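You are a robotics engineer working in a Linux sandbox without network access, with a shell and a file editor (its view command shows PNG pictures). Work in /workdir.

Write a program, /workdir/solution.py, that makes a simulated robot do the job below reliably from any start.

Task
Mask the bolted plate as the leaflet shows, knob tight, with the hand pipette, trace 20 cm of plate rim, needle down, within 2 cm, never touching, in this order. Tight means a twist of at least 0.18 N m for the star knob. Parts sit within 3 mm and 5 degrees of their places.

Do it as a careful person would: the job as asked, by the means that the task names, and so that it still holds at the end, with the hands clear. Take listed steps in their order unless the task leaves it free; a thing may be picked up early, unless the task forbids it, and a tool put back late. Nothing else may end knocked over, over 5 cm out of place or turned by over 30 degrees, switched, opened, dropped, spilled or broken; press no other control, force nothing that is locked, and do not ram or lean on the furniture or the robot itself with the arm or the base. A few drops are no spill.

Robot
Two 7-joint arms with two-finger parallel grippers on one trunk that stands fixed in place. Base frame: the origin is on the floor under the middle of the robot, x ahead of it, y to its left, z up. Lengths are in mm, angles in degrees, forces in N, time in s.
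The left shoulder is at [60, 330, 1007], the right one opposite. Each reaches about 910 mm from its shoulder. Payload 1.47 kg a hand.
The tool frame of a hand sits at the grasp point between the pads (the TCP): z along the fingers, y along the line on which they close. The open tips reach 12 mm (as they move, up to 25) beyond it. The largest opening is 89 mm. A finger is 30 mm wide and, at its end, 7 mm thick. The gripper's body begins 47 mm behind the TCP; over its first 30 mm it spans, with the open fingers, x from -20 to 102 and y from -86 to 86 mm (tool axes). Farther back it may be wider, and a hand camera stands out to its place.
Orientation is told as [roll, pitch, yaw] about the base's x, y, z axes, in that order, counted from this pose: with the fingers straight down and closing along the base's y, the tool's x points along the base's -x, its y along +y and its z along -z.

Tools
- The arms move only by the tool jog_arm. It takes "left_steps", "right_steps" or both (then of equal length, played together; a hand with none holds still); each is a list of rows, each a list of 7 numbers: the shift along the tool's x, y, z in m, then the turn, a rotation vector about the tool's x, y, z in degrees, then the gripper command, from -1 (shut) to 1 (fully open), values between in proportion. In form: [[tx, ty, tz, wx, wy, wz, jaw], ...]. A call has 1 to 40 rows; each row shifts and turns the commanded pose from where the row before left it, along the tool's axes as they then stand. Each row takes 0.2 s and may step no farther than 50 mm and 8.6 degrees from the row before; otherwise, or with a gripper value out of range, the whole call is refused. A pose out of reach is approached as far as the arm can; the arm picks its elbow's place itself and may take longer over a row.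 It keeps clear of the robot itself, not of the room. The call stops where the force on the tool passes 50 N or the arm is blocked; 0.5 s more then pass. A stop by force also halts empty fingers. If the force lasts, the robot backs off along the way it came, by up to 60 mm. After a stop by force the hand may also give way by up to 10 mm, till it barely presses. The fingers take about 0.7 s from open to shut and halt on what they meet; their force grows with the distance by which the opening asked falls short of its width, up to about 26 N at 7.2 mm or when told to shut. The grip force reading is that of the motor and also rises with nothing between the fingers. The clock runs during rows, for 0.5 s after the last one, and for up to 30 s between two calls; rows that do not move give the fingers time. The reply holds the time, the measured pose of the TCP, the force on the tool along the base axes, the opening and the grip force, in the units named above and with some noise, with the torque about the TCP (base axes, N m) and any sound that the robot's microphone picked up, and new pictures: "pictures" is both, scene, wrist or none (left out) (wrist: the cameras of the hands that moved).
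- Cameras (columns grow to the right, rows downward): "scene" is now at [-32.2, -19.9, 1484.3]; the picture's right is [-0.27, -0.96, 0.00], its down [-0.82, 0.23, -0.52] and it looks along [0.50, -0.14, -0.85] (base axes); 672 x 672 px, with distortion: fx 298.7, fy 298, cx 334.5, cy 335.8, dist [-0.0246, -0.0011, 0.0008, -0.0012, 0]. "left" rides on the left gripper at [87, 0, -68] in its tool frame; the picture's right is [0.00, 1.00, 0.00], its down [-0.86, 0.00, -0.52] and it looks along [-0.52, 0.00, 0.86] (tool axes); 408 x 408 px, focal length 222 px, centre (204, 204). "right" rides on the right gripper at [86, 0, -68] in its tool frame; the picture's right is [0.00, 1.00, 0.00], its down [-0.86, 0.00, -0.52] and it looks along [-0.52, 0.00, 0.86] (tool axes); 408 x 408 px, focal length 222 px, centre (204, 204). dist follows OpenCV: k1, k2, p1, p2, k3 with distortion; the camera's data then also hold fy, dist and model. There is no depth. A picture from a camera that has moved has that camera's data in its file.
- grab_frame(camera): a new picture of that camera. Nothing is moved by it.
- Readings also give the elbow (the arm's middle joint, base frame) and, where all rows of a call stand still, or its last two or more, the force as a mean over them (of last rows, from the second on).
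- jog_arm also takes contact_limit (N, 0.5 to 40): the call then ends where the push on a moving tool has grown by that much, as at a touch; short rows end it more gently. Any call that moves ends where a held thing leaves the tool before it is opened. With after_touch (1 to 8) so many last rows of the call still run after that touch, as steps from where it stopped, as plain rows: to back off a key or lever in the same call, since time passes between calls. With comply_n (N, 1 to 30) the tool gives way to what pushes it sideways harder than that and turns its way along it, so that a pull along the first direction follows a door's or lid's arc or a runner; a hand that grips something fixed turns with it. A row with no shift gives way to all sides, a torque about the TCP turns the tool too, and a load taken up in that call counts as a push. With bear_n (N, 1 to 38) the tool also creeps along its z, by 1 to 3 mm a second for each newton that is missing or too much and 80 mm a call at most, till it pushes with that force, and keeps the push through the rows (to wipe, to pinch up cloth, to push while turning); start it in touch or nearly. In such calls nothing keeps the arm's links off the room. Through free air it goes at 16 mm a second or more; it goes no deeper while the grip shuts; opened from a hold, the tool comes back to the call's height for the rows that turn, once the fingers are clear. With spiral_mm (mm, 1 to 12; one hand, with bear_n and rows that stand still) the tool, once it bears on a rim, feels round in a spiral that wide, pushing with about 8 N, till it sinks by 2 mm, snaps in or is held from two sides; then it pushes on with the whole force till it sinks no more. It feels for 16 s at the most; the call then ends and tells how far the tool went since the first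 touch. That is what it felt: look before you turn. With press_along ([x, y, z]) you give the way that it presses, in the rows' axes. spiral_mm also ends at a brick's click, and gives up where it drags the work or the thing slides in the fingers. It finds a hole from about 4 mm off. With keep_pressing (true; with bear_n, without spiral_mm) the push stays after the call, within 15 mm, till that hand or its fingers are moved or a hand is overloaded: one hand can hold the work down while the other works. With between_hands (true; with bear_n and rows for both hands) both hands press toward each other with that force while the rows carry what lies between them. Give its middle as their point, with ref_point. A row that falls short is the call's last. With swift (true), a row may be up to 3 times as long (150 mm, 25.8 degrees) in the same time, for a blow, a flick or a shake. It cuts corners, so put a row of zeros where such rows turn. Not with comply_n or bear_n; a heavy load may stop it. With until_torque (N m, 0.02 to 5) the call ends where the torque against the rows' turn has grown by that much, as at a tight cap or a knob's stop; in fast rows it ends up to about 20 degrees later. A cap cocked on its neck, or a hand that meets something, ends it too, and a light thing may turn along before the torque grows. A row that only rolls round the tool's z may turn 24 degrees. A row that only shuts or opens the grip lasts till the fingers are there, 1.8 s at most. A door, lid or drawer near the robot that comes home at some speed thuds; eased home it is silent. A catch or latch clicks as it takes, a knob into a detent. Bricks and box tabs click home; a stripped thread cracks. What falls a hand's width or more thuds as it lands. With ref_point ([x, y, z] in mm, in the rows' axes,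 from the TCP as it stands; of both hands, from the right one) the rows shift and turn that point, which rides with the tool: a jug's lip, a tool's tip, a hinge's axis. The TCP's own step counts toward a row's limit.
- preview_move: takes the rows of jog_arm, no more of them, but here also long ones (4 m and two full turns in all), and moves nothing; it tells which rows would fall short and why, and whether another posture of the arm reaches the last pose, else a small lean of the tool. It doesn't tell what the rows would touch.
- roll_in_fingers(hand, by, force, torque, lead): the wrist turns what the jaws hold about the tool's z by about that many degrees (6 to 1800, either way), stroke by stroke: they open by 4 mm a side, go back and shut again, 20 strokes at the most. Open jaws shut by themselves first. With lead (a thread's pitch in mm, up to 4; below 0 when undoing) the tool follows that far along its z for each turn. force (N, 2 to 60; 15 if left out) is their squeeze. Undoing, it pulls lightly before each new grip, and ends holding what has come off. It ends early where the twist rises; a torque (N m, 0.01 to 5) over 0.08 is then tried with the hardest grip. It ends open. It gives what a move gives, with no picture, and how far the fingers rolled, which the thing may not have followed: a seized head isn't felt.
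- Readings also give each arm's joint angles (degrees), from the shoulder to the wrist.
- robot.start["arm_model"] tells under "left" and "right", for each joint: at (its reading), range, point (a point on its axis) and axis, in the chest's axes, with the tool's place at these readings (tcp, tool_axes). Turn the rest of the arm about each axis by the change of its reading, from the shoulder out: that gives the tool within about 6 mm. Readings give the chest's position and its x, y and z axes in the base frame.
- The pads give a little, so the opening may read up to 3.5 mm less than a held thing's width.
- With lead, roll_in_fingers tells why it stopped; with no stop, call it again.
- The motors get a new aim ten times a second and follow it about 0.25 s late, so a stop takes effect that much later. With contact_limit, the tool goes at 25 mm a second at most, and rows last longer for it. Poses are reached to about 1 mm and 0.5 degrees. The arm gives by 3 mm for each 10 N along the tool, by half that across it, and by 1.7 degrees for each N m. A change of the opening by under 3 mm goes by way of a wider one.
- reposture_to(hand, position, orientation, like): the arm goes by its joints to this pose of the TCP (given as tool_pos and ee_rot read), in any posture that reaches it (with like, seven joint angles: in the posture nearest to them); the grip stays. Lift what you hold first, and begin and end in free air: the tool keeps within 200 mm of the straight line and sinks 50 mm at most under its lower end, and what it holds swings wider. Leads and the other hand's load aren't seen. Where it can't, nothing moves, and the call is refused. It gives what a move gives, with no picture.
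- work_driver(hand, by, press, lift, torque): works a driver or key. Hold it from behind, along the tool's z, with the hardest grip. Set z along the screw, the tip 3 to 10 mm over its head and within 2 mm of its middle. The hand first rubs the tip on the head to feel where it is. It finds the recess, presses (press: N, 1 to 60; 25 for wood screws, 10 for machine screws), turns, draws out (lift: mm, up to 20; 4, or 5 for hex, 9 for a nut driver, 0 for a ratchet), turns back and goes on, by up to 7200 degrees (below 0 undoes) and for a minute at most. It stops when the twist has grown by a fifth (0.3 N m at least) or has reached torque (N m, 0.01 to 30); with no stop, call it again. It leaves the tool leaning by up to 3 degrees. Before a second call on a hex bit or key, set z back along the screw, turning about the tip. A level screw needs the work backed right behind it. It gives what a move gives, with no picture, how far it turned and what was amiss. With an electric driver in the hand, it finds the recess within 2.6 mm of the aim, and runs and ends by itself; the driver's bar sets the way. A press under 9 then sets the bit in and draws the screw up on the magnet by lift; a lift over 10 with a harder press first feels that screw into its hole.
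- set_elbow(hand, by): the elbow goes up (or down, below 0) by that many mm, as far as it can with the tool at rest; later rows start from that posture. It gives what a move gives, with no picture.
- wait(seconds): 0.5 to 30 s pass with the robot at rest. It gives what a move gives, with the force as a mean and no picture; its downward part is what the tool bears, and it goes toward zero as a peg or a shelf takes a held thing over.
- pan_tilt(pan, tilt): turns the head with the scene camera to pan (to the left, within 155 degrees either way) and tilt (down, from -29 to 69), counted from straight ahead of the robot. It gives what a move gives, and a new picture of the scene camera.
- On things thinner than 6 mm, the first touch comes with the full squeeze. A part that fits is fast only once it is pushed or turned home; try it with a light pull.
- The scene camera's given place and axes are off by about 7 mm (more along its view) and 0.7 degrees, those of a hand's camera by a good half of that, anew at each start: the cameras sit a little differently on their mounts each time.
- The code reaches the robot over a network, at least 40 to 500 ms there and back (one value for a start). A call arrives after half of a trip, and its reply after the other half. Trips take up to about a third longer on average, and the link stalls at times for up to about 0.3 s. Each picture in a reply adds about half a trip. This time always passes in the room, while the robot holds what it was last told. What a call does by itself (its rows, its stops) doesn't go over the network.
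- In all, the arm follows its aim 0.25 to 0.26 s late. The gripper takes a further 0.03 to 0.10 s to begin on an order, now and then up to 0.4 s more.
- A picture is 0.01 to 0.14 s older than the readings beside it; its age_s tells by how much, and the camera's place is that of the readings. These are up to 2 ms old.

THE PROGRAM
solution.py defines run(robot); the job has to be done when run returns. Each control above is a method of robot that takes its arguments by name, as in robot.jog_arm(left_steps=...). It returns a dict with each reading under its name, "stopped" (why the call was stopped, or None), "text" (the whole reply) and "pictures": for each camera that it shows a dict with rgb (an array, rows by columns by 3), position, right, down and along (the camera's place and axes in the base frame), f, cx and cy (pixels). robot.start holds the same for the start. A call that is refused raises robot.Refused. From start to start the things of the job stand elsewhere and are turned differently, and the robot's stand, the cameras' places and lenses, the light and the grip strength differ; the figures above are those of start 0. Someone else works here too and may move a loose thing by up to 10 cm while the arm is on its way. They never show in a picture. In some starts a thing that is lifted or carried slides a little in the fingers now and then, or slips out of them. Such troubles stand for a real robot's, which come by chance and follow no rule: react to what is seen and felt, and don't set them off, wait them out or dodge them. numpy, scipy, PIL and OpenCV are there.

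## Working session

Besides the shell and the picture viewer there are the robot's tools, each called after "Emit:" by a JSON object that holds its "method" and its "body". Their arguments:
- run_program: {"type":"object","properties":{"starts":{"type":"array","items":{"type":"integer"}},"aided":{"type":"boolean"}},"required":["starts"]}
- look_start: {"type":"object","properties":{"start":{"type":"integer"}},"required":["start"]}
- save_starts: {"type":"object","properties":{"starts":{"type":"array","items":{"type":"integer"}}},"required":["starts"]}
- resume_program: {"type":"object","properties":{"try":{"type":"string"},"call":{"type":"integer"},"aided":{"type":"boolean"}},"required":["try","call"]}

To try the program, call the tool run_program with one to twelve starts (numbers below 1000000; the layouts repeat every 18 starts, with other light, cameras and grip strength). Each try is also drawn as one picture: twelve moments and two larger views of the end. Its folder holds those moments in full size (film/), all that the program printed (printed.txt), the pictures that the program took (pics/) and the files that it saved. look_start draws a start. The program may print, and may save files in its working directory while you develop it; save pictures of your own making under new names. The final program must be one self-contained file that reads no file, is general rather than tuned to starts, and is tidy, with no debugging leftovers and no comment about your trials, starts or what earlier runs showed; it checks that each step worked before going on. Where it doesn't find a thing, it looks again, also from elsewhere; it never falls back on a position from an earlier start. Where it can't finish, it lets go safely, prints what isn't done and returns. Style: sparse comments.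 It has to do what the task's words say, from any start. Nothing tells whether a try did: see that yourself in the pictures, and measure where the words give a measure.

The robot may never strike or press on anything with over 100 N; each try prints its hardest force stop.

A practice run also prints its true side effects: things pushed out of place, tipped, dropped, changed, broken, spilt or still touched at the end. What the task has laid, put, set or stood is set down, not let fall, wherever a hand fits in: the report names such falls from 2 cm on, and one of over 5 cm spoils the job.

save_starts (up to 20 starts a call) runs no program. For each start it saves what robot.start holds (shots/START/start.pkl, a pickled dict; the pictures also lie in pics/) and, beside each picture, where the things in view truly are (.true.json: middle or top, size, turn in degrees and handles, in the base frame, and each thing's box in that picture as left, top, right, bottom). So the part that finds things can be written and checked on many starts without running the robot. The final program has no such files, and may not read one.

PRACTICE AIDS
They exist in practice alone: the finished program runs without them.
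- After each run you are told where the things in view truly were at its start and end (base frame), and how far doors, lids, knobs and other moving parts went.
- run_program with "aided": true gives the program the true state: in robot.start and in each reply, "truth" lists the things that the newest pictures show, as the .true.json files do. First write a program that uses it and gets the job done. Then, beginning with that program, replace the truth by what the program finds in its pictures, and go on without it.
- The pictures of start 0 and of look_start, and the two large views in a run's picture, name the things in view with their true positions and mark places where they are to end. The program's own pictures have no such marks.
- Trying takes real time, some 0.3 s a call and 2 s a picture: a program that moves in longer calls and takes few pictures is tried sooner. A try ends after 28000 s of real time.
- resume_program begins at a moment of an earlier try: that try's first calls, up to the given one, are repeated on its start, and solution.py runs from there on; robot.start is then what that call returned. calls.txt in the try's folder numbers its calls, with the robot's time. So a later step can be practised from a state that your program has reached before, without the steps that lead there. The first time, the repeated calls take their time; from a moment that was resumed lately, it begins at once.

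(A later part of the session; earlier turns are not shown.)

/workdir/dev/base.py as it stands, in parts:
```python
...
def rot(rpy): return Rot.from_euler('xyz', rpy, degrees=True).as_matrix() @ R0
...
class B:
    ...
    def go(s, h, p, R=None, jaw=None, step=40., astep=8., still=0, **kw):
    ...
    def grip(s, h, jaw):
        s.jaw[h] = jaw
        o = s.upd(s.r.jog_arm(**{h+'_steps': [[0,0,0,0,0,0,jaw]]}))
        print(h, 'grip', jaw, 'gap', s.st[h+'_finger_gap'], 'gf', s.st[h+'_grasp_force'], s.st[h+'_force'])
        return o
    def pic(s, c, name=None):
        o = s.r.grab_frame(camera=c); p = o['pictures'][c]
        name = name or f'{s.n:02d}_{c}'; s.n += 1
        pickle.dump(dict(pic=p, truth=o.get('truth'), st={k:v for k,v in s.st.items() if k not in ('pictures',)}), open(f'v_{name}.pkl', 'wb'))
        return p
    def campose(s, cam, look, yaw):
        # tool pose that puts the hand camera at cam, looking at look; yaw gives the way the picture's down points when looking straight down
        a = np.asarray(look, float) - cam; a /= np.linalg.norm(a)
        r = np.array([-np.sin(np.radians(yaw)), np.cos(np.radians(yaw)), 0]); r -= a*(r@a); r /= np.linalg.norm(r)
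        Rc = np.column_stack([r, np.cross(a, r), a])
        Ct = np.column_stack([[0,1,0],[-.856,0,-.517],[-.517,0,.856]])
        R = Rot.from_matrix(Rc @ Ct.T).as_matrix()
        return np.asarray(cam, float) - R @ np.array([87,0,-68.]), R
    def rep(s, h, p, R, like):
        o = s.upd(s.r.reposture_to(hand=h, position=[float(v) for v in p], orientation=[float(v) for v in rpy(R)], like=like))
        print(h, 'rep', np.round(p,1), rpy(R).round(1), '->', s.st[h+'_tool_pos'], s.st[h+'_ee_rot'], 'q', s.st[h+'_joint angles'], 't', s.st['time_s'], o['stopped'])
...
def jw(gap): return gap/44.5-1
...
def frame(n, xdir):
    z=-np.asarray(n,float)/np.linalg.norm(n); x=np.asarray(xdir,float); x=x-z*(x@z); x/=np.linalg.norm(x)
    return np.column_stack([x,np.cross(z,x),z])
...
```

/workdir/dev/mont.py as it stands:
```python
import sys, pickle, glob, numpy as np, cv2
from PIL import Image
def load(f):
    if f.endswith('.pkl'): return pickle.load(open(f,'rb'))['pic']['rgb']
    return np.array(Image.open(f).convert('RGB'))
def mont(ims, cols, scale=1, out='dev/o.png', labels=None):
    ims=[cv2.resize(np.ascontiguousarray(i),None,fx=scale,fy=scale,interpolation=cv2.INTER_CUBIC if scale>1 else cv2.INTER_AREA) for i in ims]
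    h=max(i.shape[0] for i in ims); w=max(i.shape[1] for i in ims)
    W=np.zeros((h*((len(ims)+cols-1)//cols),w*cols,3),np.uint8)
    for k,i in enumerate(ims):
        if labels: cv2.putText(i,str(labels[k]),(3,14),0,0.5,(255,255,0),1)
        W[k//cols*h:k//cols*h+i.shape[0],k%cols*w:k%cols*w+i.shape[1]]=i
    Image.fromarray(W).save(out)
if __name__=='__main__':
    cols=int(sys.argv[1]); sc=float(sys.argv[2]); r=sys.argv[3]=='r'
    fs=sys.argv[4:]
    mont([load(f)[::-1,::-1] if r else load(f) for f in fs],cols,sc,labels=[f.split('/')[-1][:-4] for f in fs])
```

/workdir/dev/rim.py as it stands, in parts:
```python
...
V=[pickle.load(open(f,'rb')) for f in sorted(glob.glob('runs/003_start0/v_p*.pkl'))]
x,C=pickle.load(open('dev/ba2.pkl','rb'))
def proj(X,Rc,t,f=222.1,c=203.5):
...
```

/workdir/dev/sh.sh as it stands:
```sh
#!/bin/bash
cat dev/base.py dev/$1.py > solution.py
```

Emit:
{"method": "resume_program", "body": {"try": "006_start0", "call": 133}}

```text
start 0: the program crashed; ended at 518 s after 64 calls; force stops 1, the hardest at 50 N; side effects: none; picture: runs/007_start0/film.png
truly, at the start (base frame, mm): masking disc middle [495.0, 219.0, 751.0], turned -85.0 degrees; star knob middle [416.0, -610.0, 752.0], turned -111.0 degrees; masking bung middle [270.0, 282.0, 762.0], turned -89.0 degrees; masking bung middle [271.0, 234.0, 762.0], turned -89.0 degrees; masking bung middle [272.0, 186.0, 762.0], turned -89.0 degrees; masking bung middle [318.0, 283.0, 762.0], turned -89.0 degrees; masking bung middle [319.0, 235.0, 762.0], turned -89.0 degrees; masking bung middle [320.0, 187.0, 762.0], turned -89.0 degrees; masking bung middle [366.0, 285.0, 762.0], turned -89.0 degrees; masking bung middle [367.0, 237.0, 762.0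], turned -89.0 degrees; masking bung middle [368.0, 189.0, 762.0], turned -89.0 degrees; hand pipette middle [343.0, -444.0, 757.0], turned -90.0 degrees; bolted seat plate middle [413.0, -150.0, 791.0], turned -90.0 degrees; plug rack middle [319.0, 235.0, 748.0], turned -89.0 degrees; leaflet middle [732.0, 76.0, 873.0], turned -102.0 degrees
truly, at the end (base frame, mm): masking disc middle [415.0, -150.0, 784.0], turned -147.0 degrees; star knob middle [415.0, -150.0, 807.0], turned -83.0 degrees; masking bung middle [490.0, -246.0, 790.0], turned -132.0 degrees; masking bung middle [490.0, -54.0, 790.0], turned -42.0 degrees; masking bung middle [524.0, -150.0, 790.0], turned -46.0 degrees; masking bung middle [317.0, 283.0, 762.0], turned -88.0 degrees; masking bung middle [319.0, 235.0, 762.0], turned -88.0 degrees; masking bung middle [320.0, 187.0, 762.0], turned -88.0 degrees; masking bung middle [365.0, 284.0, 762.0], turned -88.0 degrees; masking bung middle [367.0, 236.0, 762.0], turned -88.0 degrees; masking bung middle [368.0, 188.0, 762.0], turned -88.0 degrees; hand pipette middle [344.0, -480.0, 925.0], turned -90.0 degrees; bolted seat plate middle [413.0, -150.0, 791.0], turned -90.0 degrees; plug rack middle [319.0, 235.0, 748.0], turned -88.0 degrees
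493.3 rel [ -0.5  -0.2 -37.3] F [-0.2  0.1 -0.5] mean [-0.12, -0.14, 0.11] T [0.0, 0.0, 0.01] gap 0.2 heard None 
>> push t 497.2 rel [ -0.4   0.3 -24.6] F [-0.7  0.7 -4.7] mean None T [0.0, 0.0, 0.0] gap 0.2 heard None 
>> rest t 498.8 rel [ -0.4   0.3 -24.6] F [-1.9  0.9 -6. ] mean [-1.47, 1.13, 4.77] T [-0.07, 0.06, -0.05] gap 0.2 heard None 
>> tug t 501.8 rel [ -0.4   0.3 -27.1] F [-0.9 -0.   0.2] mean None T [-0.01, 0.0, 0.01] gap 0.2 heard None 
right grip -0.3258426966292135 gap 30.1 gf 0.1 [0.8, -0.7, -0.1]
>> open t 503.4 rel [ -0.3   0.2 -27.1] F [0.8 0.6 0.4] mean [-0.22, -0.01, 0.17] T [0.02, -0.02, -0.02] gap 30.1 heard None 
right go [ 417.5 -283.4  925.8] [  23.1    4.  -178.3] -> [416.2, -283.3, 925.8] [23.2, 4.2, -178.0] F [0.3, -0.2, -0.5] gap 30.1 q [0.8, -17.1, 18.7, 142.6, -21.3, 58.4, 29.4] t 504.9
right go [ 390 -444  950] [  0.   0. 180.] -> [390.8, -443.6, 948.8] [-0.2, 0.2, 179.9] F [0.3, -1.0, -1.1] gap 30.1 q [-5.6, -22.9, -12.5, 142.0, -5.3, 60.4, -14.4] t 506.9
right go [ 395 -444  830] [  0.   0. 180.] -> [394.8, -444.5, 830.7] [-0.2, -0.4, 179.9] F [-0.2, -0.4, 0.2] gap 55.7 q [-4.8, -8.2, -14.4, 150.8, -3.3, 37.6, -16.4] t 508.6
STOPPED stopped in row 7 (right hand): the force on the tool passed its limit at 50 N (the readings are from after the stop); the commanded pose is now the measured one
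right go [ 395 -444  772] [  0.   0. 180.] -> [394.8, -445.1, 781.8] [0.3, 0.0, 180.0] F [-1.0, -0.6, -0.1] gap 55.7 q [-4.4, 0.4, -14.4, 152.9, -0.4, 26.7, -18.5] t 511.5
right grip -1 gap 34.1 gf 25.6 [-0.9, -0.1, 0.1]
right go [ 395 -444  800] [  0.   0. 180.] -> [394.3, -444.7, 799.9] [0.3, 0.0, 180.0] F [0.2, 0.0, -2.9] gap 34.1 q [-4.6, -3.2, -14.4, 152.6, -2.1, 30.5, -17.1] t 514.8
right go [ 395 -480  950] [  0.   0. 180.] -> [395.3, -480.3, 950.1] [-0.3, 0.0, 179.9] F [0.8, 0.4, -3.7] gap 34.1 q [-7.4, -19.3, -15.6, 138.5, -5.6, 60.4, -19.4] t 516.5
Traceback (most recent call last):
  File "solution.py", line 99, in run
    b.go(h,[395,-444,800],R,step=10); b.go(h,[395,-480,950],R); b.pic(h,'p2'); b.truth('pip')
                                                                               ~~~~~~~^^^^^^^
  File "solution.py", line 62, in truth
    for t in o['truth']:
             ~^^^^^^^^^
KeyError: 'truth'
```

```bash
cd /workdir; f=runs/007_start0/printed.txt; grep -E ">>|STOP" $f | cut -c1-190 | head -26; tail -2 runs/006_start0/calls.txt; python3 dev/mont.py 3 1 r runs/007_start0/v_p*.pkl
```

```text
>> grip t 417.0 rel [  0.5   0.1 -28.8] F [ 0.4  2.  -0.4] mean [0.7, -0.27, 0.21] T [0.01, 0.11, -0.01] gap 13.5 heard None 
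>> pull t 418.8 rel [  0.5   0.1 -28.9] F [1.2 2.1 1.2] mean [2.51, 0.34, -0.99] T [0.0, 0.12, 0.02] gap 13.5 heard None 
>> pull t 420.5 rel [  0.5   0.1 -28.9] F [1.8 3.5 4.5] mean [4.56, 1.36, -2.63] T [-0.02, 0.14, 0.01] gap 13.5 heard None 
>> pull t 422.2 rel [  0.2  -0.1 -32.2] F [-0.3 -0.4  0.6] mean [0.12, 0.16, -0.04] T [0.04, -0.03, 0.0] gap 13.5 heard pop 
>> pull t 423.9 rel [ -0.1   0.1 -33. ] F [ 0.2 -0.2 -0.4] mean [0.04, 0.21, -0.34] T [0.01, 0.02, -0.01] gap 13.5 heard None 
>> pull t 425.6 rel [  0.1  -0.2 -34. ] F [ 0.3 -0.2 -0.3] mean [-0.19, 0.17, -0.19] T [-0.01, -0.02, 0.01] gap 13.5 heard None 
>> pull t 427.4 rel [  0.2  -0.  -34.9] F [-1.   0.1  0.8] mean [0.09, -0.02, 0.09] T [0.03, -0.02, -0.03] gap 13.5 heard None 
>> pull t 429.1 rel [  0.3   0.3 -36.1] F [ 0.2 -0.1  0.2] mean [0.12, -0.15, 0.27] T [0.0, -0.02, -0.02] gap 13.5 heard None 
>> push t 432.6 rel [  0.2   0.2 -29.3] F [ 0.2  1.9 -2. ] mean None T [0.0, 0.16, -0.04] gap 13.5 heard snap stopped in row 13 (right hand): the force on the tool change
>> rest t 434.2 rel [  0.2   0.2 -29.3] F [-0.5  1.7 -1.4] mean [1.37, -0.19, 1.4] T [0.03, 0.11, -0.01] gap 13.5 heard None 
>> tug t 435.9 rel [  0.2   0.2 -29.3] F [-0.5  1.6 -0.7] mean None T [0.01, 0.16, 0.03] gap 13.5 heard None stopped in row 4 (right hand): the force on the tool changed
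>> open t 437.2 rel [  0.2  -0.1 -29.2] F [-0.1 -0.4  0.6] mean [0.46, 0.15, 0.32] T [-0.01, 0.0, 0.01] gap 29.6 heard None 
>> grip t 451.2 rel [ -0.5  -0.5 -30.8] F [-0.7 -2.7 -0.1] mean [0.31, 1.22, 0.41] T [0.01, -0.01, -0.01] gap 13.6 heard None 
>> pull t 452.9 rel [ -0.5  -0.5 -30.8] F [ 0.6 -1.9  0.4] mean [1.07, 2.56, -0.14] T [-0.08, -0.01, -0.01] gap 13.6 heard None 
>> pull t 454.6 rel [ -0.5  -0.6 -30.8] F [ 2.  -3.8  1.4] mean [2.24, 2.68, -2.02] T [-0.07, -0.03, 0.0] gap 13.6 heard None 
>> pull t 456.3 rel [ -0.    0.2 -33.2] F [ 0.2 -0.5 -0.2] mean [-0.25, 1.05, -0.82] T [0.03, 0.01, -0.03] gap 13.6 heard pop 
>> pull t 458.0 rel [ -0.3   0.2 -33.8] F [-0.9 -1.6  0.5] mean [-0.35, 0.81, -0.31] T [0.04, 0.04, -0.01] gap 13.6 heard None 
>> pull t 459.8 rel [ -0.1   0.1 -34.9] F [-0.7 -1.6  0.5] mean [-0.42, 0.81, -1.22] T [0.05, 0.0, 0.0] gap 13.6 heard None 
>> pull t 461.5 rel [ -0.1   0.4 -36.2] F [ 0.6 -0.8  0.9] mean [-0.13, 0.71, -0.49] T [0.02, 0.03, 0.0] gap 13.6 heard None 
>> pull t 463.2 rel [ -0.1   0.4 -37.2] F [ 1.8 -0.8 -0.3] mean [-0.14, 0.04, -0.22] T [0.01, -0.01, -0.01] gap 13.6 heard None 
>> push t 466.5 rel [ -0.6  -0.3 -31. ] F [ 0.2 -0.2  0.2] mean None T [-0.06, 0.0, 0.01] gap 13.6 heard snap stopped in row 11 (right hand): the force on the tool change
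>> rest t 468.0 rel [ -0.5  -0.3 -31. ] F [-2.8  0.2 -1.5] mean [-2.05, 0.05, 0.37] T [-0.05, 0.06, -0.03] gap 13.6 heard None 
>> tug t 469.5 rel [ -0.5  -0.4 -31. ] F [-1.1 -0.1  0.3] mean None T [-0.09, 0.04, 0.04] gap 13.6 heard None stopped in row 3 (right hand): the force on the tool changed
>> open t 470.9 rel [  0.1  -0.1 -30.4] F [ 0.8 -0.9  0.1] mean [0.22, 0.42, -0.34] T [-0.02, 0.0, 0.0] gap 29.5 heard None 
>> grip t 479.8 rel [ -0.2   0.2 -29.5] F [-0.6  0.1  0.1] mean [-0.03, -0.13, 0.16] T [0.01, 0.05, 0.03] gap 0.2 heard None 
>> pull t 481.6 rel [  0.1   0.6 -30.4] F [0.1 1.4 0.4] mean [0.11, 0.05, 0.14] T [-0.01, 0.02, -0.05] gap 0.2 heard None 
185 498.8 s jog_arm
186 499.3 s grab_frame
```

View /workdir/runs/007_start0/film.png

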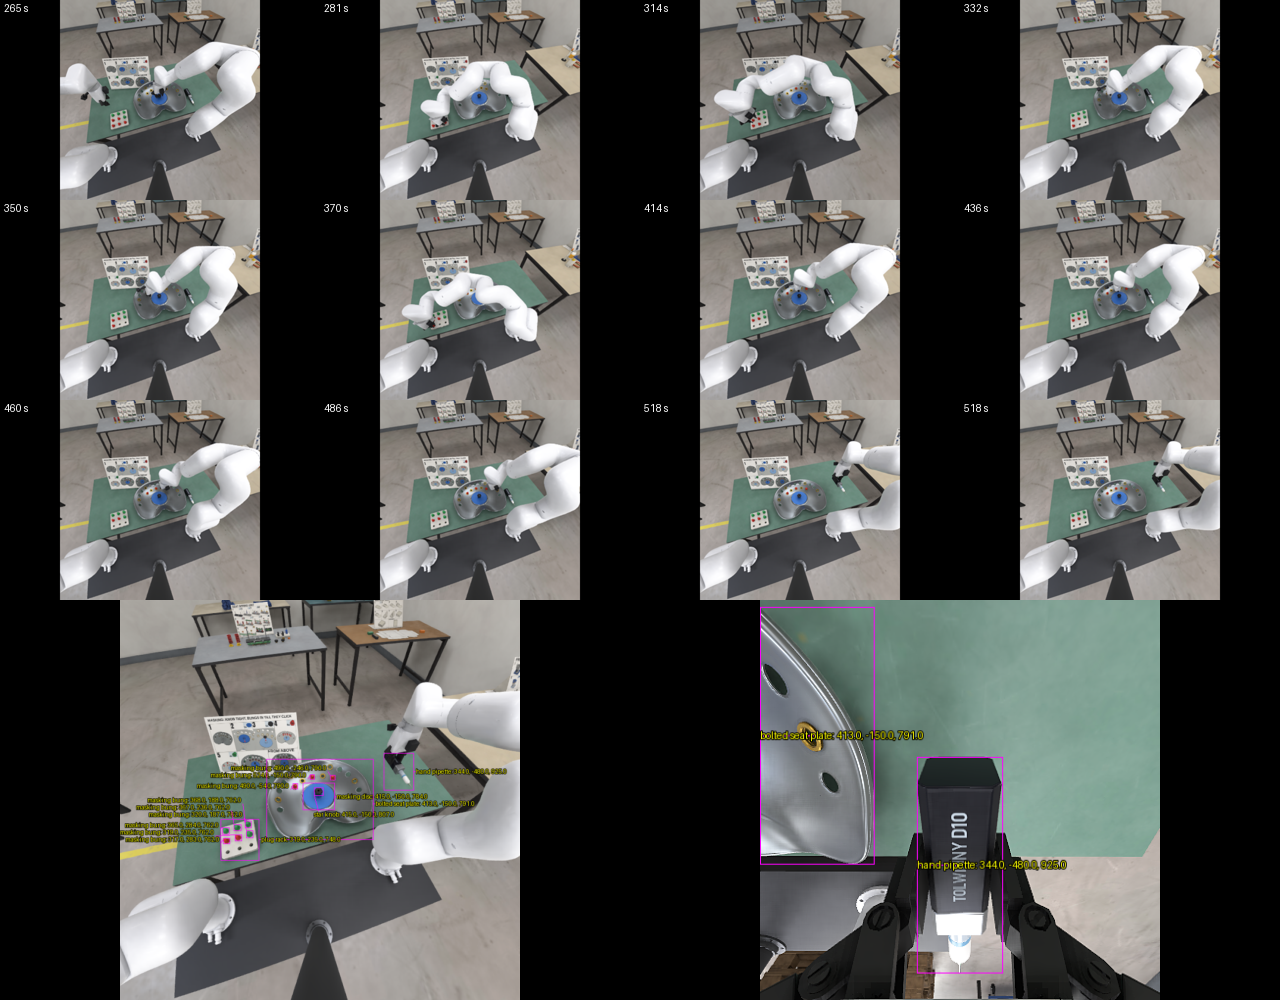

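```bash
cd /workdir; python3 -c "
import pickle
for s in range(18):
    d=pickle.load(open(f'shots/{s}/start.pkl','rb'))['pictures']
    print(s,[(c,p['rgb'].shape[0],p['f'],p['cx'],p['cy'],p.get('model')) for c,p in d.items()])
" | cut -c1-170 | head -8
cat > dev/e7.py <<'EOF'
def run(robot):
    b = B(robot)
    b.rep('right', [400,-450,1000], rot([0,0,180]), [-10,-20,0,120,0,60,0])
    b.rep('left', [420,120,950], rot([0,0,-90]), [14,0,0,120,0,60,100])
    p,R=b.campose(np.array([420,-160,1020.]),[420,120,1020],90)
    R=R@Rot.from_rotvec([0,0,np.pi]).as_matrix(); 
    R=frame([0,-np.cos(.543),np.sin(.543)*-1],[0,0,1]) if 0 else R
    a=np.array([0,1.,0]); r=np.array([1.,0,0]); Rc=np.column_stack([r,np.cross(a,r),a]); Ct=np.column_stack([[0,1,0],[-.856,0,-.517],[-.517,0,.856]])
    R=Rot.from_matrix(Rc@Ct.T).as_matrix(); p=np.array([420,-150,1030.])-R@[87,0,-68]
    b.go('right',p,R); b.pic('right','h0')
    b.go('left',[420,120,950],rot([0,0,-180]),jaw=jw(44),still=4); b.pic('right','h1')
    b.grip('left',jw(89)); b.pic('right','h2')
    b.grip('left',jw(16)); b.pic('right','h3')
    b.go('left',[420,60,990],rot([0,0,-270]),jaw=jw(44),still=4); b.pic('right','h4')
    b.go('left',[420,60,990],rot([0,0,-180]),jaw=jw(44),still=4); b.pic('right','h5')
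EOF
dev/sh.sh e7
```

```text
0 [('scene', 672, 298.7, 334.5, 335.8, 'radial'), ('right', 408, 222.1, 204.0, 204.0, None), ('left', 408, 222.1, 204.0, 204.0, None)]
1 [('scene', 672, 318.1, 334.5, 335.8, 'radial'), ('right', 408, 222.1, 204.0, 204.0, None), ('left', 408, 222.1, 204.0, 204.0, None)]
2 [('scene', 672, 325.6, 334.5, 335.8, 'radial'), ('right', 408, 222.1, 204.0, 204.0, None), ('left', 408, 222.1, 204.0, 204.0, None)]
3 [('scene', 672, 304.3, 334.5, 335.8, 'radial'), ('right', 408, 222.1, 204.0, 204.0, None), ('left', 408, 222.1, 204.0, 204.0, None)]
4 [('scene', 672, 294.1, 334.5, 335.8, 'radial'), ('right', 408, 222.1, 204.0, 204.0, None), ('left', 408, 222.1, 204.0, 204.0, None)]
5 [('scene', 672, 331.6, 334.5, 335.8, 'radial'), ('right', 408, 222.1, 204.0, 204.0, None), ('left', 408, 222.1, 204.0, 204.0, None)]
6 [('scene', 672, 329.5, 334.5, 335.8, 'radial'), ('right', 408, 222.1, 204.0, 204.0, None), ('left', 408, 222.1, 204.0, 204.0, None)]
7 [('scene', 672, 359.8, 334.5, 335.8, 'radial'), ('right', 408, 222.1, 204.0, 204.0, None), ('left', 408, 222.1, 204.0, 204.0, None)]
```

Emit:
{"method": "run_program", "body": {"starts": [0]}}

```text
start 0: the program ran to its end; ended at 30 s after 14 calls; force stops 0; side effects: none; picture: runs/008_start0/film.png
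truly, at the start (base frame, mm): masking disc middle [495.0, 219.0, 751.0], turned -85.0 degrees; star knob middle [416.0, -610.0, 752.0], turned -111.0 degrees; masking bung middle [270.0, 282.0, 762.0], turned -89.0 degrees; masking bung middle [271.0, 234.0, 762.0], turned -89.0 degrees; masking bung middle [272.0, 186.0, 762.0], turned -89.0 degrees; masking bung middle [318.0, 283.0, 762.0], turned -89.0 degrees; masking bung middle [319.0, 235.0, 762.0], turned -89.0 degrees; masking bung middle [320.0, 187.0, 762.0], turned -89.0 degrees; masking bung middle [366.0, 285.0, 762.0], turned -89.0 degrees; masking bung middle [367.0, 237.0, 762.0], turned -89.0 degrees; masking bung middle [368.0, 189.0, 762.0], turned -89.0 degrees; hand pipette middle [343.0, -444.0, 757.0], turned -90.0 degrees; bolted seat plate middle [413.0, -150.0, 791.0], turned -90.0 degrees; plug rack middle [319.0, 235.0, 748.0], turned -89.0 degrees; leaflet middle [732.0, 76.0, 873.0], turned -102.0 degrees
truly, at the end (base frame, mm): masking disc middle [495.0, 219.0, 751.0], turned -85.0 degrees; star knob middle [416.0, -610.0, 752.0], turned -111.0 degrees; masking bung middle [270.0, 282.0, 762.0], turned -89.0 degrees; masking bung middle [271.0, 234.0, 762.0], turned -89.0 degrees; masking bung middle [272.0, 186.0, 762.0], turned -89.0 degrees; masking bung middle [318.0, 283.0, 762.0], turned -89.0 degrees; masking bung middle [319.0, 235.0, 762.0], turned -89.0 degrees; masking bung middle [320.0, 187.0, 762.0], turned -89.0 degrees; masking bung middle [366.0, 285.0, 762.0], turned -89.0 degrees; masking bung middle [367.0, 237.0, 762.0], turned -89.0 degrees; masking bung middle [368.0, 189.0, 762.0], turned -89.0 degrees; hand pipette middle [343.0, -444.0, 757.0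], turned -90.0 degrees; bolted seat plate middle [413.0, -150.0, 791.0], turned -90.0 degrees; plug rack middle [319.0, 235.0, 748.0], turned -89.0 degrees; leaflet middle [732.0, 76.0, 873.0], turned -102.0 degrees
right rep [ 400 -450 1000] [  0.   0. 180.] -> [399.7, -449.9, 1000.3] [0.0, 0.1, 179.9] q [-8.0, -22.8, -10.0, 133.5, -4.1, 69.0, -15.7] t 3.8 None
left rep [420 120 950] [  0.   0. -90.] -> [419.9, 119.6, 949.8] [-0.2, -0.1, -90.0] q [20.2, -8.9, 9.6, 129.4, 1.9, 59.5, 118.7] t 6.2 None
right go [420.  -46.8 990.7] [180.   58.9  90. ] -> [420.2, -46.9, 990.1] [179.9, 59.0, 90.1] F [-0.5, 0.0, -1.0] gap 88.9 q [112.7, -82.2, -106.7, 139.5, 62.3, 50.8, -157.6] t 10.7
left go [420 120 950] [   0.    0. -180.] -> [419.7, 119.8, 950.1] [0.0, 0.3, -180.0] F [0.3, -0.1, -0.2] gap 43.9 q [25.8, -9.1, 4.4, 129.8, 0.6, 59.1, 29.8] t 15.5
left grip 1.0 gap 88.7 gf 0.0 [-0.2, -0.5, -1.0]
left grip -0.6404494382022472 gap 15.6 gf 0.0 [1.4, 0.2, -0.4]
left go [420  60 990] [ 0.  0. 90.] -> [420.4, 60.5, 989.5] [0.1, -0.1, 89.9] F [0.2, 0.3, -0.4] gap 43.4 q [32.7, -4.4, 4.0, 118.1, 0.3, 66.4, -53.5] t 24.8
left go [420  60 990] [   0.    0. -180.] -> [419.9, 60.3, 989.5] [0.1, -0.2, -179.9] F [0.4, -0.2, 0.4] gap 43.4 q [28.8, -4.6, 7.8, 118.2, 0.9, 66.3, 36.2] t 29.6
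```

```bash
cd /workdir; cat > dev/hand.py <<'EOF'
import sys; sys.path.insert(0,'dev')
from base import *
from mont import mont
x,_=pickle.load(open('dev/ba2.pkl','rb'))
ims=[]
for n,ax in (('h5',0),('h4',1)):
    v=pickle.load(open(f'runs/008_start0/v_{n}.pkl','rb')); p=v['pic']; st=v['st']
    Rc=np.column_stack([p['right'],p['down'],p['along']]); t=p['position']+Rc@x[:3]; Rc=Rc@Rot.from_rotvec(x[3:6]/100).as_matrix()
    R=rot(st['left_ee_rot']); o=np.array(st['left_tool_pos'])
    a,z=np.meshgrid(np.arange(-130,130,1/3),np.arange(-220,40,1/3)); X=np.zeros(a.shape+(3,)); X[...,ax]=a; X[...,2]=z
    q=(X@R.T+o-t)@Rc; u=(q[...,:2]/q[...,2:]*222.1+203.5).astype(np.float32)
    im=cv2.remap(p['rgb'],u[...,0],u[...,1],cv2.INTER_CUBIC); im=(255*(im/255)**.6).astype(np.uint8)
    for g in range(-120,130,20):
        im[::3,(g+130)*3]=(255,0,0); cv2.putText(im,str(g),((g+130)*3,775),0,.4,(255,0,0))
    for g in range(-200,40,20):
        im[(g+220)*3,::3]=(255,0,0); cv2.putText(im,str(g),(0,(g+220)*3),0,.4,(255,0,0))
    ims.append(im)
mont(ims,2)
EOF
python3 dev/hand.py
```

```text
(no output)
```

View /workdir/dev/o.png

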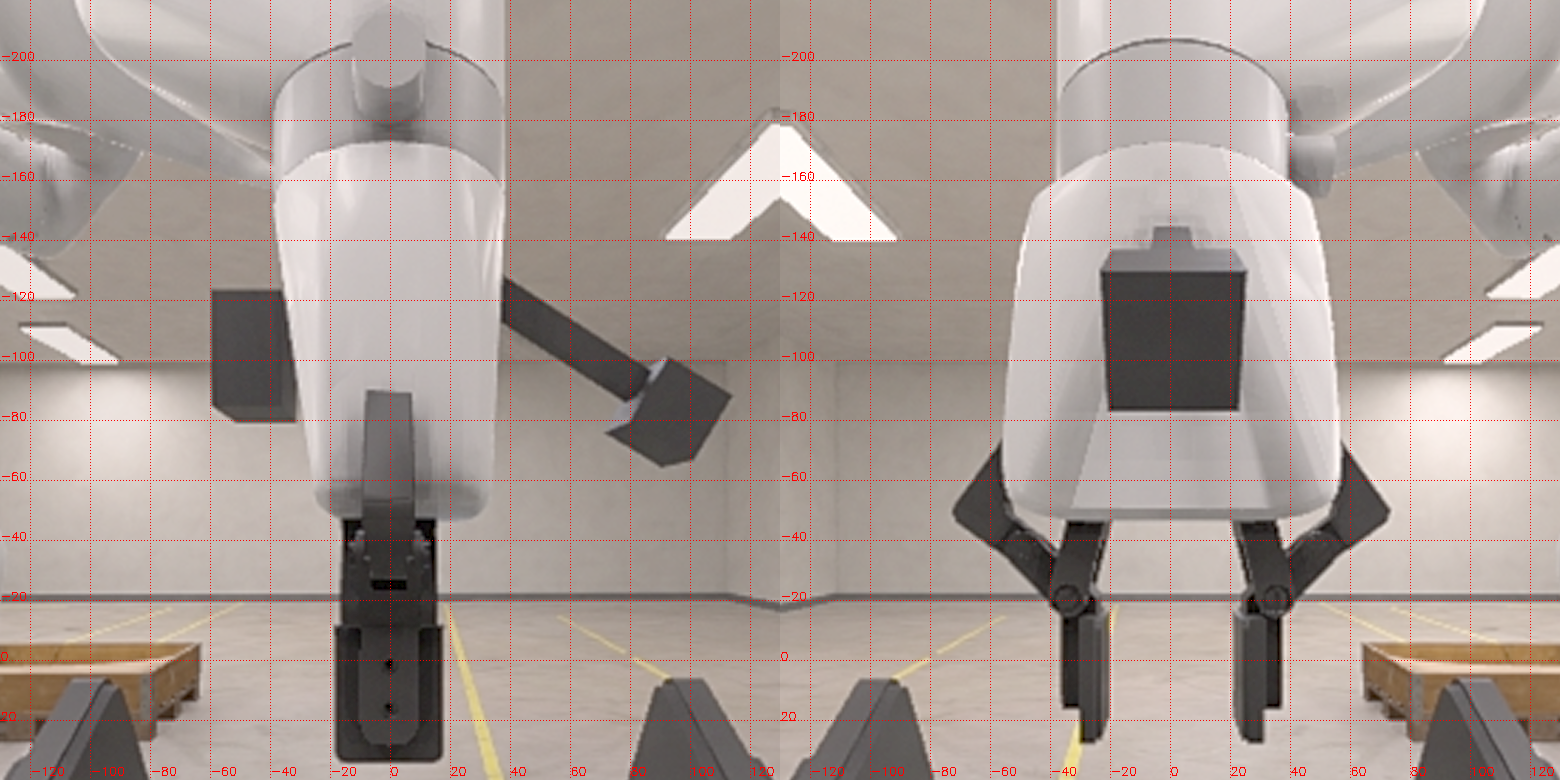

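```bash
cd /workdir; mkdir -p src; cat > src/a_geometry.py <<'EOF'
"""Masks the seat plate as its leaflet shows, then traces the rim with the pipette.

Lengths are in mm, angles in degrees, and a pose is a 4 x 4 matrix in the base frame.
"""
import itertools
from dataclasses import dataclass

import cv2
import numpy as np
from scipy.interpolate import CubicSpline
from scipy.ndimage import gaussian_filter1d, map_coordinates
from scipy.optimize import least_squares
from scipy.spatial import cKDTree
from scipy.spatial.transform import Rotation

norm = np.linalg.norm
inv = np.linalg.inv
FLIP = np.diag([-1.0, 1.0, -1.0, 1.0])


class Trouble(Exception):
    """A step did not work."""


class Dropped(Trouble):
    """The held thing has left the fingers."""


# Geometry

def shift(x=0.0, y=0.0, z=0.0):
    pose = np.eye(4)
    pose[:3, 3] = x, y, z
    return pose


def turn(x=0.0, y=0.0, z=0.0):
    pose = np.eye(4)
    pose[:3, :3] = cv2.Rodrigues(np.radians([x, y, z], dtype=float))[0]
    return pose


def step(six):
    return shift(*six[:3]) @ turn(*six[3:])


def difference(a, b):
    """The shift and turn that lead from pose a to pose b, in the axes of a."""
    d = inv(a) @ b
    return np.r_[d[:3, 3], Rotation.from_matrix(d[:3, :3]).as_rotvec(degrees=True)]


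def carry(pose, points):
    return np.asarray(points, float) @ pose[:3, :3].T + pose[:3, 3]


def swing(axis):
    """The least turn that takes z to this direction."""
    pivot = np.cross([0, 0, 1.0], axis)
    angle = np.degrees(np.arctan2(norm(pivot), axis[2]))
    return turn(*(pivot * angle / max(norm(pivot), 1e-9)))


def heading(vector):
    return np.degrees(np.arctan2(vector[1], vector[0]))


def wrap(angle):
    return (angle + 180) % 360 - 180


def tilt(pose):
    return np.degrees(np.arccos(np.clip(pose[2, 2], -1, 1)))


def drum(radius, bottom, top, x=0.0, y=0.0, top_radius=None, sides=32):
    a = np.linspace(0, 2 * np.pi, sides, endpoint=False)
    ends = (radius, bottom), (top_radius or radius, top)
    return np.vstack([np.c_[x + r * np.cos(a), y + r * np.sin(a), np.full(sides, z)]
                      for r, z in ends])


def box(xs, ys, zs, count=(2, 2, 2)):
    axes = [np.linspace(*span, n) for span, n in zip((xs, ys, zs), count)]
    return np.array(list(itertools.product(*axes)))

EOF
cat > src/c_vision.py <<'EOF'

# Vision

class View:
    """A picture with its camera, corrected by what is known of the camera's mount."""

    def __init__(self, picture, mount=np.eye(4), hand=()):
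        self.rgb = picture["rgb"].astype(np.float32)
        self.told = shift(*picture["position"])
        self.told[:3, :3] = np.transpose([picture[k] for k in ("right", "down", "along")])
        self.pose = self.told @ mount
        self.focal = np.array([picture["f"], picture.get("fy", picture["f"])])
        self.centre = np.array([picture["cx"], picture["cy"]]) - 0.5
        self.dist = np.array(picture.get("dist", np.zeros(5)), float)
        self.blind = np.zeros(self.rgb.shape[:2], np.uint8)
        for solid in hand:
            hull = cv2.convexHull(self.project(solid).clip(-3000, 3000).round().astype(np.int32))
            cv2.fillConvexPoly(self.blind, hull, 1)

    def project(self, points, pose=None):
        local = carry(inv(self.pose if pose is None else pose), points)
        x, y = (local[..., i] / np.maximum(local[..., 2], 5.0) for i in (0, 1))
        k1, k2, p1, p2, k3 = self.dist
        r = np.minimum(x * x + y * y, 3.0)
        gain = 1 + r * (k1 + r * (k2 + r * k3))
        bent = (x * gain + 2 * p1 * x * y + p2 * (r + 2 * x * x),
                y * gain + 2 * p2 * x * y + p1 * (r + 2 * y * y))
        return np.stack(bent, -1) * self.focal + self.centre

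    def on_plane(self, pixels, z):
        flat = (np.reshape(pixels, (-1, 1, 2)) - self.centre) / self.focal
        flat = cv2.undistortPoints(flat, np.eye(3), self.dist)[:, 0]
        rays = np.c_[flat, np.ones(len(flat))] @ self.pose[:3, :3].T
        eye = self.pose[:3, 3]
        return eye + rays * ((z - eye[2]) / np.minimum(rays[:, 2], -0.05))[:, None]

    def sample(self, image, pixels):
        return map_coordinates(image, [pixels[..., 1], pixels[..., 0]], order=1, mode="nearest")

    def shows(self, pixels):
        inside = ((pixels > 3) & (pixels < np.array(self.blind.shape[::-1]) - 4)).all(-1)
        return inside & (self.sample(self.blind.astype(np.float32), pixels) < 0.01)

    def tone(self, colour):
        return self.rgb @ np.array(TONES[colour], np.float32)


def outline(view, solids, pose, spacing=2.5):
    """Points on the visible outline of convex solids, with their outward normals in the picture."""
    points, normals, owners, hulls = [], [], [], []
    for number, solid in enumerate(solids):
        pixels = view.project(carry(pose, solid))
        a = cv2.convexHull(pixels.astype(np.float32), returnPoints=False)[:, 0]
        b = np.roll(a, -1)
        sides = pixels[b] - pixels[a]
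        lengths = norm(sides, axis=1) + 1e-9
        outward = sides[:, ::-1] * [1, -1] / lengths[:, None]
        ends = np.r_[0, np.cumsum(lengths)]
        along = np.arange(0, ends[-1], max(spacing, ends[-1] / 200))
        k = np.searchsorted(ends, along, "right") - 1
        share = ((along - ends[k]) / lengths[k])[:, None]
        points.append(solid[a[k]] * (1 - share) + solid[b[k]] * share)
        normals.append(outward[k])
        owners.append(np.full(len(k), number))
        hulls.append((outward, (outward * pixels[a]).sum(1)))
    points, normals, owners = np.vstack(points), np.vstack(normals), np.concatenate(owners)
    pixels = view.project(carry(pose, points))
    keep = view.shows(pixels) & view.shows(pixels + 2 * normals)
    for number, (outward, offsets) in enumerate(hulls):
        keep &= (owners == number) | (((pixels + normals) @ outward.T - offsets).max(1) > 0.5)
    return points[keep], normals[keep]


def edges(view, tone, solids, pose, reach):
    """Pairs outline points with the nearby places where the tone falls off."""
    points, normals = outline(view, solids, pose)
    pixels = view.project(carry(pose, points))
    offsets = np.arange(-reach - 2, reach + 2.01, 0.25)
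    profile = view.sample(tone, pixels[:, None] + normals[:, None] * offsets[:, None])
    fall = -4 * gaussian_filter1d(profile, 3, axis=1, order=1, mode="nearest")
    peak = (fall * np.exp(-0.5 * (offsets / (reach + 1)) ** 2)).argmax(1)
    strength = fall[np.arange(len(peak)), peak]
    near = abs(offsets - offsets[peak][:, None]) < 2.6
    weight = np.maximum(fall - 0.5 * strength[:, None], 0) * near + 1e-9
    found = (weight * offsets).sum(1) / weight.sum(1)
    good = (strength > 2.0) & (abs(found) <= reach)
    places = pixels + normals * found[:, None]
    return points[good], places[good], normals[good], len(points)


def fit_outline(views, part, pose, freedom, reaches=(8, 4, 2.5)):
    """Fits a part's pose to pictures; freedom gives its likely error in six own axes.

    Returns the pose and the share of the visible outline that the pictures bear out.
    """
    freedom = np.asarray(freedom, float)
    tones = [view.tone(part.colour) for view in views]
    state = np.zeros(6)
    for reach in reaches:
        pairs = [edges(view, tone, part.solids, pose @ step(state * freedom), reach)
                 for view, tone in zip(views, tones)]

        def misses(state):
            trial = pose @ step(state * freedom)
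            return np.concatenate([((view.project(carry(trial, points)) - places) * normals).sum(1)
                                   for view, (points, places, normals, _) in zip(views, pairs)])

        state = least_squares(lambda s: np.r_[misses(s), 0.3 * s], state,
                              loss="soft_l1" if reach > 4 else "cauchy", f_scale=reach / 4).x
    borne = (abs(misses(state)) < 1.3).sum() / max(sum(pair[3] for pair in pairs), 8)
    return pose @ step(state * freedom), borne

EOF
cat > dev/shape.py <<'EOF'
import sys, pickle, glob; sys.path.insert(0,'dev')
exec(open('src/a_geometry.py').read()); exec(open('src/c_vision.py').read())
from mont import mont
np.set_printoptions(suppress=True,linewidth=150,precision=2)
TONES=dict(brass=(.5,.5,-1),blue=(-.5,-.5,1),red=(1,-.5,-.5),green=(-.5,1,-.5),black=(-.33,-.33,-.33),bare=(1,-1,0))
x,_=pickle.load(open('dev/ba2.pkl','rb')); M=step(np.r_[x[:3],np.degrees(x[3:6]/100)])
def V(f): return View(pickle.load(open(f,'rb'))['pic'],M)
def shapefit(items,colour,build,p0,name):
    # items: (view,pose); params shared shape + per-item shift
    n=len(p0); st=np.r_[p0,np.zeros(3*len(items))]
    def P(st,i): d=st[n+3*i:n+3*i+3]; return shift(d[0],d[1])@items[i][1]@turn(z=d[2])
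    for reach in (6,4,3,2,2):
        S=build(st[:n]); allp=np.vstack(S); pr=[]
        J=[(np.vstack(build(st[:n]+np.eye(n)[j]*.01))-allp)/.01 for j in range(n)]
        for i,(v,T) in enumerate(items):
            pts,pl,no,_=edges(v,v.tone(colour),S,P(st,i),reach)
            d,k=cKDTree(allp).query(pts); pr.append((pts,pl,no,np.array([j[k] for j in J])))
        s0=st[:n].copy()
        f=lambda s:np.concatenate([((v.project(carry(P(s,i),pts+np.tensordot(s[:n]-s0,j,1)))-pl)*no).sum(1) for i,((v,T),(pts,pl,no,j)) in enumerate(zip(items,pr))]+[(s[:n]-p0)*.1,s[n:]*np.tile([1,1,.1],len(items))])
        r=least_squares(f,st,loss='cauchy',f_scale=.5); st=r.x
    print(name,st[:n],'rms',np.median(abs(r.fun)),'\n',st[n:].reshape(-1,3).T)
    ims=[]
    for i,(v,T) in enumerate(items[:6]):
        pts,_=outline(v,build(st[:n]),P(st,i),1.5); u=v.project(carry(P(st,i),pts)); c=(u.max(0)+u.min(0))/2; S=260/(np.ptp(u,axis=0).max()+6)
        A=np.array([[S,0,140-S*c[0]],[0,S,140-S*c[1]]]); im=cv2.warpAffine(v.rgb,A,(280,280),flags=cv2.INTER_CUBIC).clip(0,255); im=(255*(im/255)**.7).astype(np.uint8)
        for q in u@A[:,:2].T+A[:,2]: cv2.circle(im,tuple(q.round().astype(int)),0,(255,255,0),-1)
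        ims.append(im)
    return ims+[ims[0]*0]*(6-len(ims))
R6='runs/006_start0/v_'
bung=lambda p:[drum(p[0],p[2],p[3],top_radius=p[4]),drum(p[1],0,p[2])]
G=[shift(*xy,756) for xy in [(366,284.5),(367,236.5),(367.7,188.5),(319.7,187)]]; Rd=[shift(*xy,756) for xy in [(318,283),(319,235),(270,282),(271,234)]]
def vis(v,T): u=v.project(T[:3,3]); return 40<u[0]<368 and 40<u[1]<230
ims=[]
vs=[V(R6+n+'.pkl') for n in ('0a','0b','0c')]
ims+=shapefit([(v,T) for v in vs for T in Rd if vis(v,T)],'red',bung,[7,11.5,2.5,22,7],'red')
ims+=shapefit([(v,T) for v in vs for T in G if vis(v,T)],'green',bung,[8.5,13,2.5,22,8.5],'green')
knob=lambda p:[drum(p[0],p[1],p[2])]+[drum(p[3],p[1],p[2],p[4]*np.cos(a),p[4]*np.sin(a),sides=16) for a in np.radians(np.arange(0,360,60)+90)]
K=shift(416,-610,740)@turn(z=-111)
ims+=shapefit([(V(f),K) for f in ['runs/003_start0/v_k00.pkl','runs/003_start0/v_k04.pkl','runs/003_start0/v_k05.pkl','runs/003_start0/v_k06.pkl','runs/005_start0/v_k0.pkl']],'black',knob,[16,11,22,6,13.5],'knob')
ims+=shapefit([(V(f),shift(414.7,-149.4,773)) for f in ['runs/005_start0/v_k3.pkl','runs/005_start0/v_k4.pkl']]+[(V(f),shift(495,219,740)) for f in ['runs/003_start0/v_p04.pkl','runs/003_start0/v_p07.pkl']],'blue',lambda p:[drum(p[0],0,p[1],sides=96)],[74,2],'disc')
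mont(ims,6)
# pipette rectified
ims=[]
for f,z in (('k01',774),('k01',757),('k03',757),('k02',757)):
    v=V(f'runs/003_start0/v_{f}.pkl'); a,b=np.meshgrid(np.arange(-115,115,1/6),np.arange(-22,22,1/6))
    u=v.project(np.stack([343+a,-444+b,a*0+z],-1)).astype(np.float32); im=cv2.remap(v.rgb,u[...,0],u[...,1],cv2.INTER_CUBIC).clip(0,255).astype(np.uint8)
    for g in range(-110,115,10): im[::4,(g+115)*6]=(255,0,0); cv2.putText(im,str(g),((g+115)*6,12),0,.4,(255,255,0))
    for g in range(-20,22,10): im[(g+22)*6,::4]=(255,0,0)
    ims.append(im)
mont(ims,1,out='dev/o2.png')
EOF
python3 dev/shape.py
```

```text
red [ 7.   11.4   1.53 20.53  6.77] rms 0.1348791776042249 
 [[-0.89 -1.53 -1.36 -0.96 -1.76 -1.64 -0.96 -0.68 -1.24 -0.91]
 [ 0.72  1.16  0.67  0.75  1.39  0.7   0.83  0.65  0.66  0.26]
 [ 2.08 -2.98 -4.76 -0.63 -0.75  0.07  6.27 10.73 -5.1  56.7 ]]
green [ 8.5  12.8   2.02 20.86  8.2 ] rms 0.14027608752227494 
 [[-0.14 -0.44 -0.27 -0.58 -0.6  -0.01 -0.24]
 [ 0.08  0.47 -0.04  0.35  0.35  0.11  0.43]
 [ 1.4  -3.1   1.7   0.19  2.61  2.5   6.9 ]]
knob [16.6  12.41 21.64  6.66 12.13] rms 0.21381696968892916 
 [[-0.2   0.11 -0.29 -0.05  0.23]
 [ 1.28  1.22  0.94  1.13  0.9 ]
 [ 0.19  0.45 -0.05 -0.28  0.12]]
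disc [75.18  1.18] rms 0.11198763278881865 
 [[-2.24 -2.09  1.32  1.09]
 [-0.95 -1.14  2.93  4.45]
 [-0.4  -0.24 -6.69  7.81]]
```

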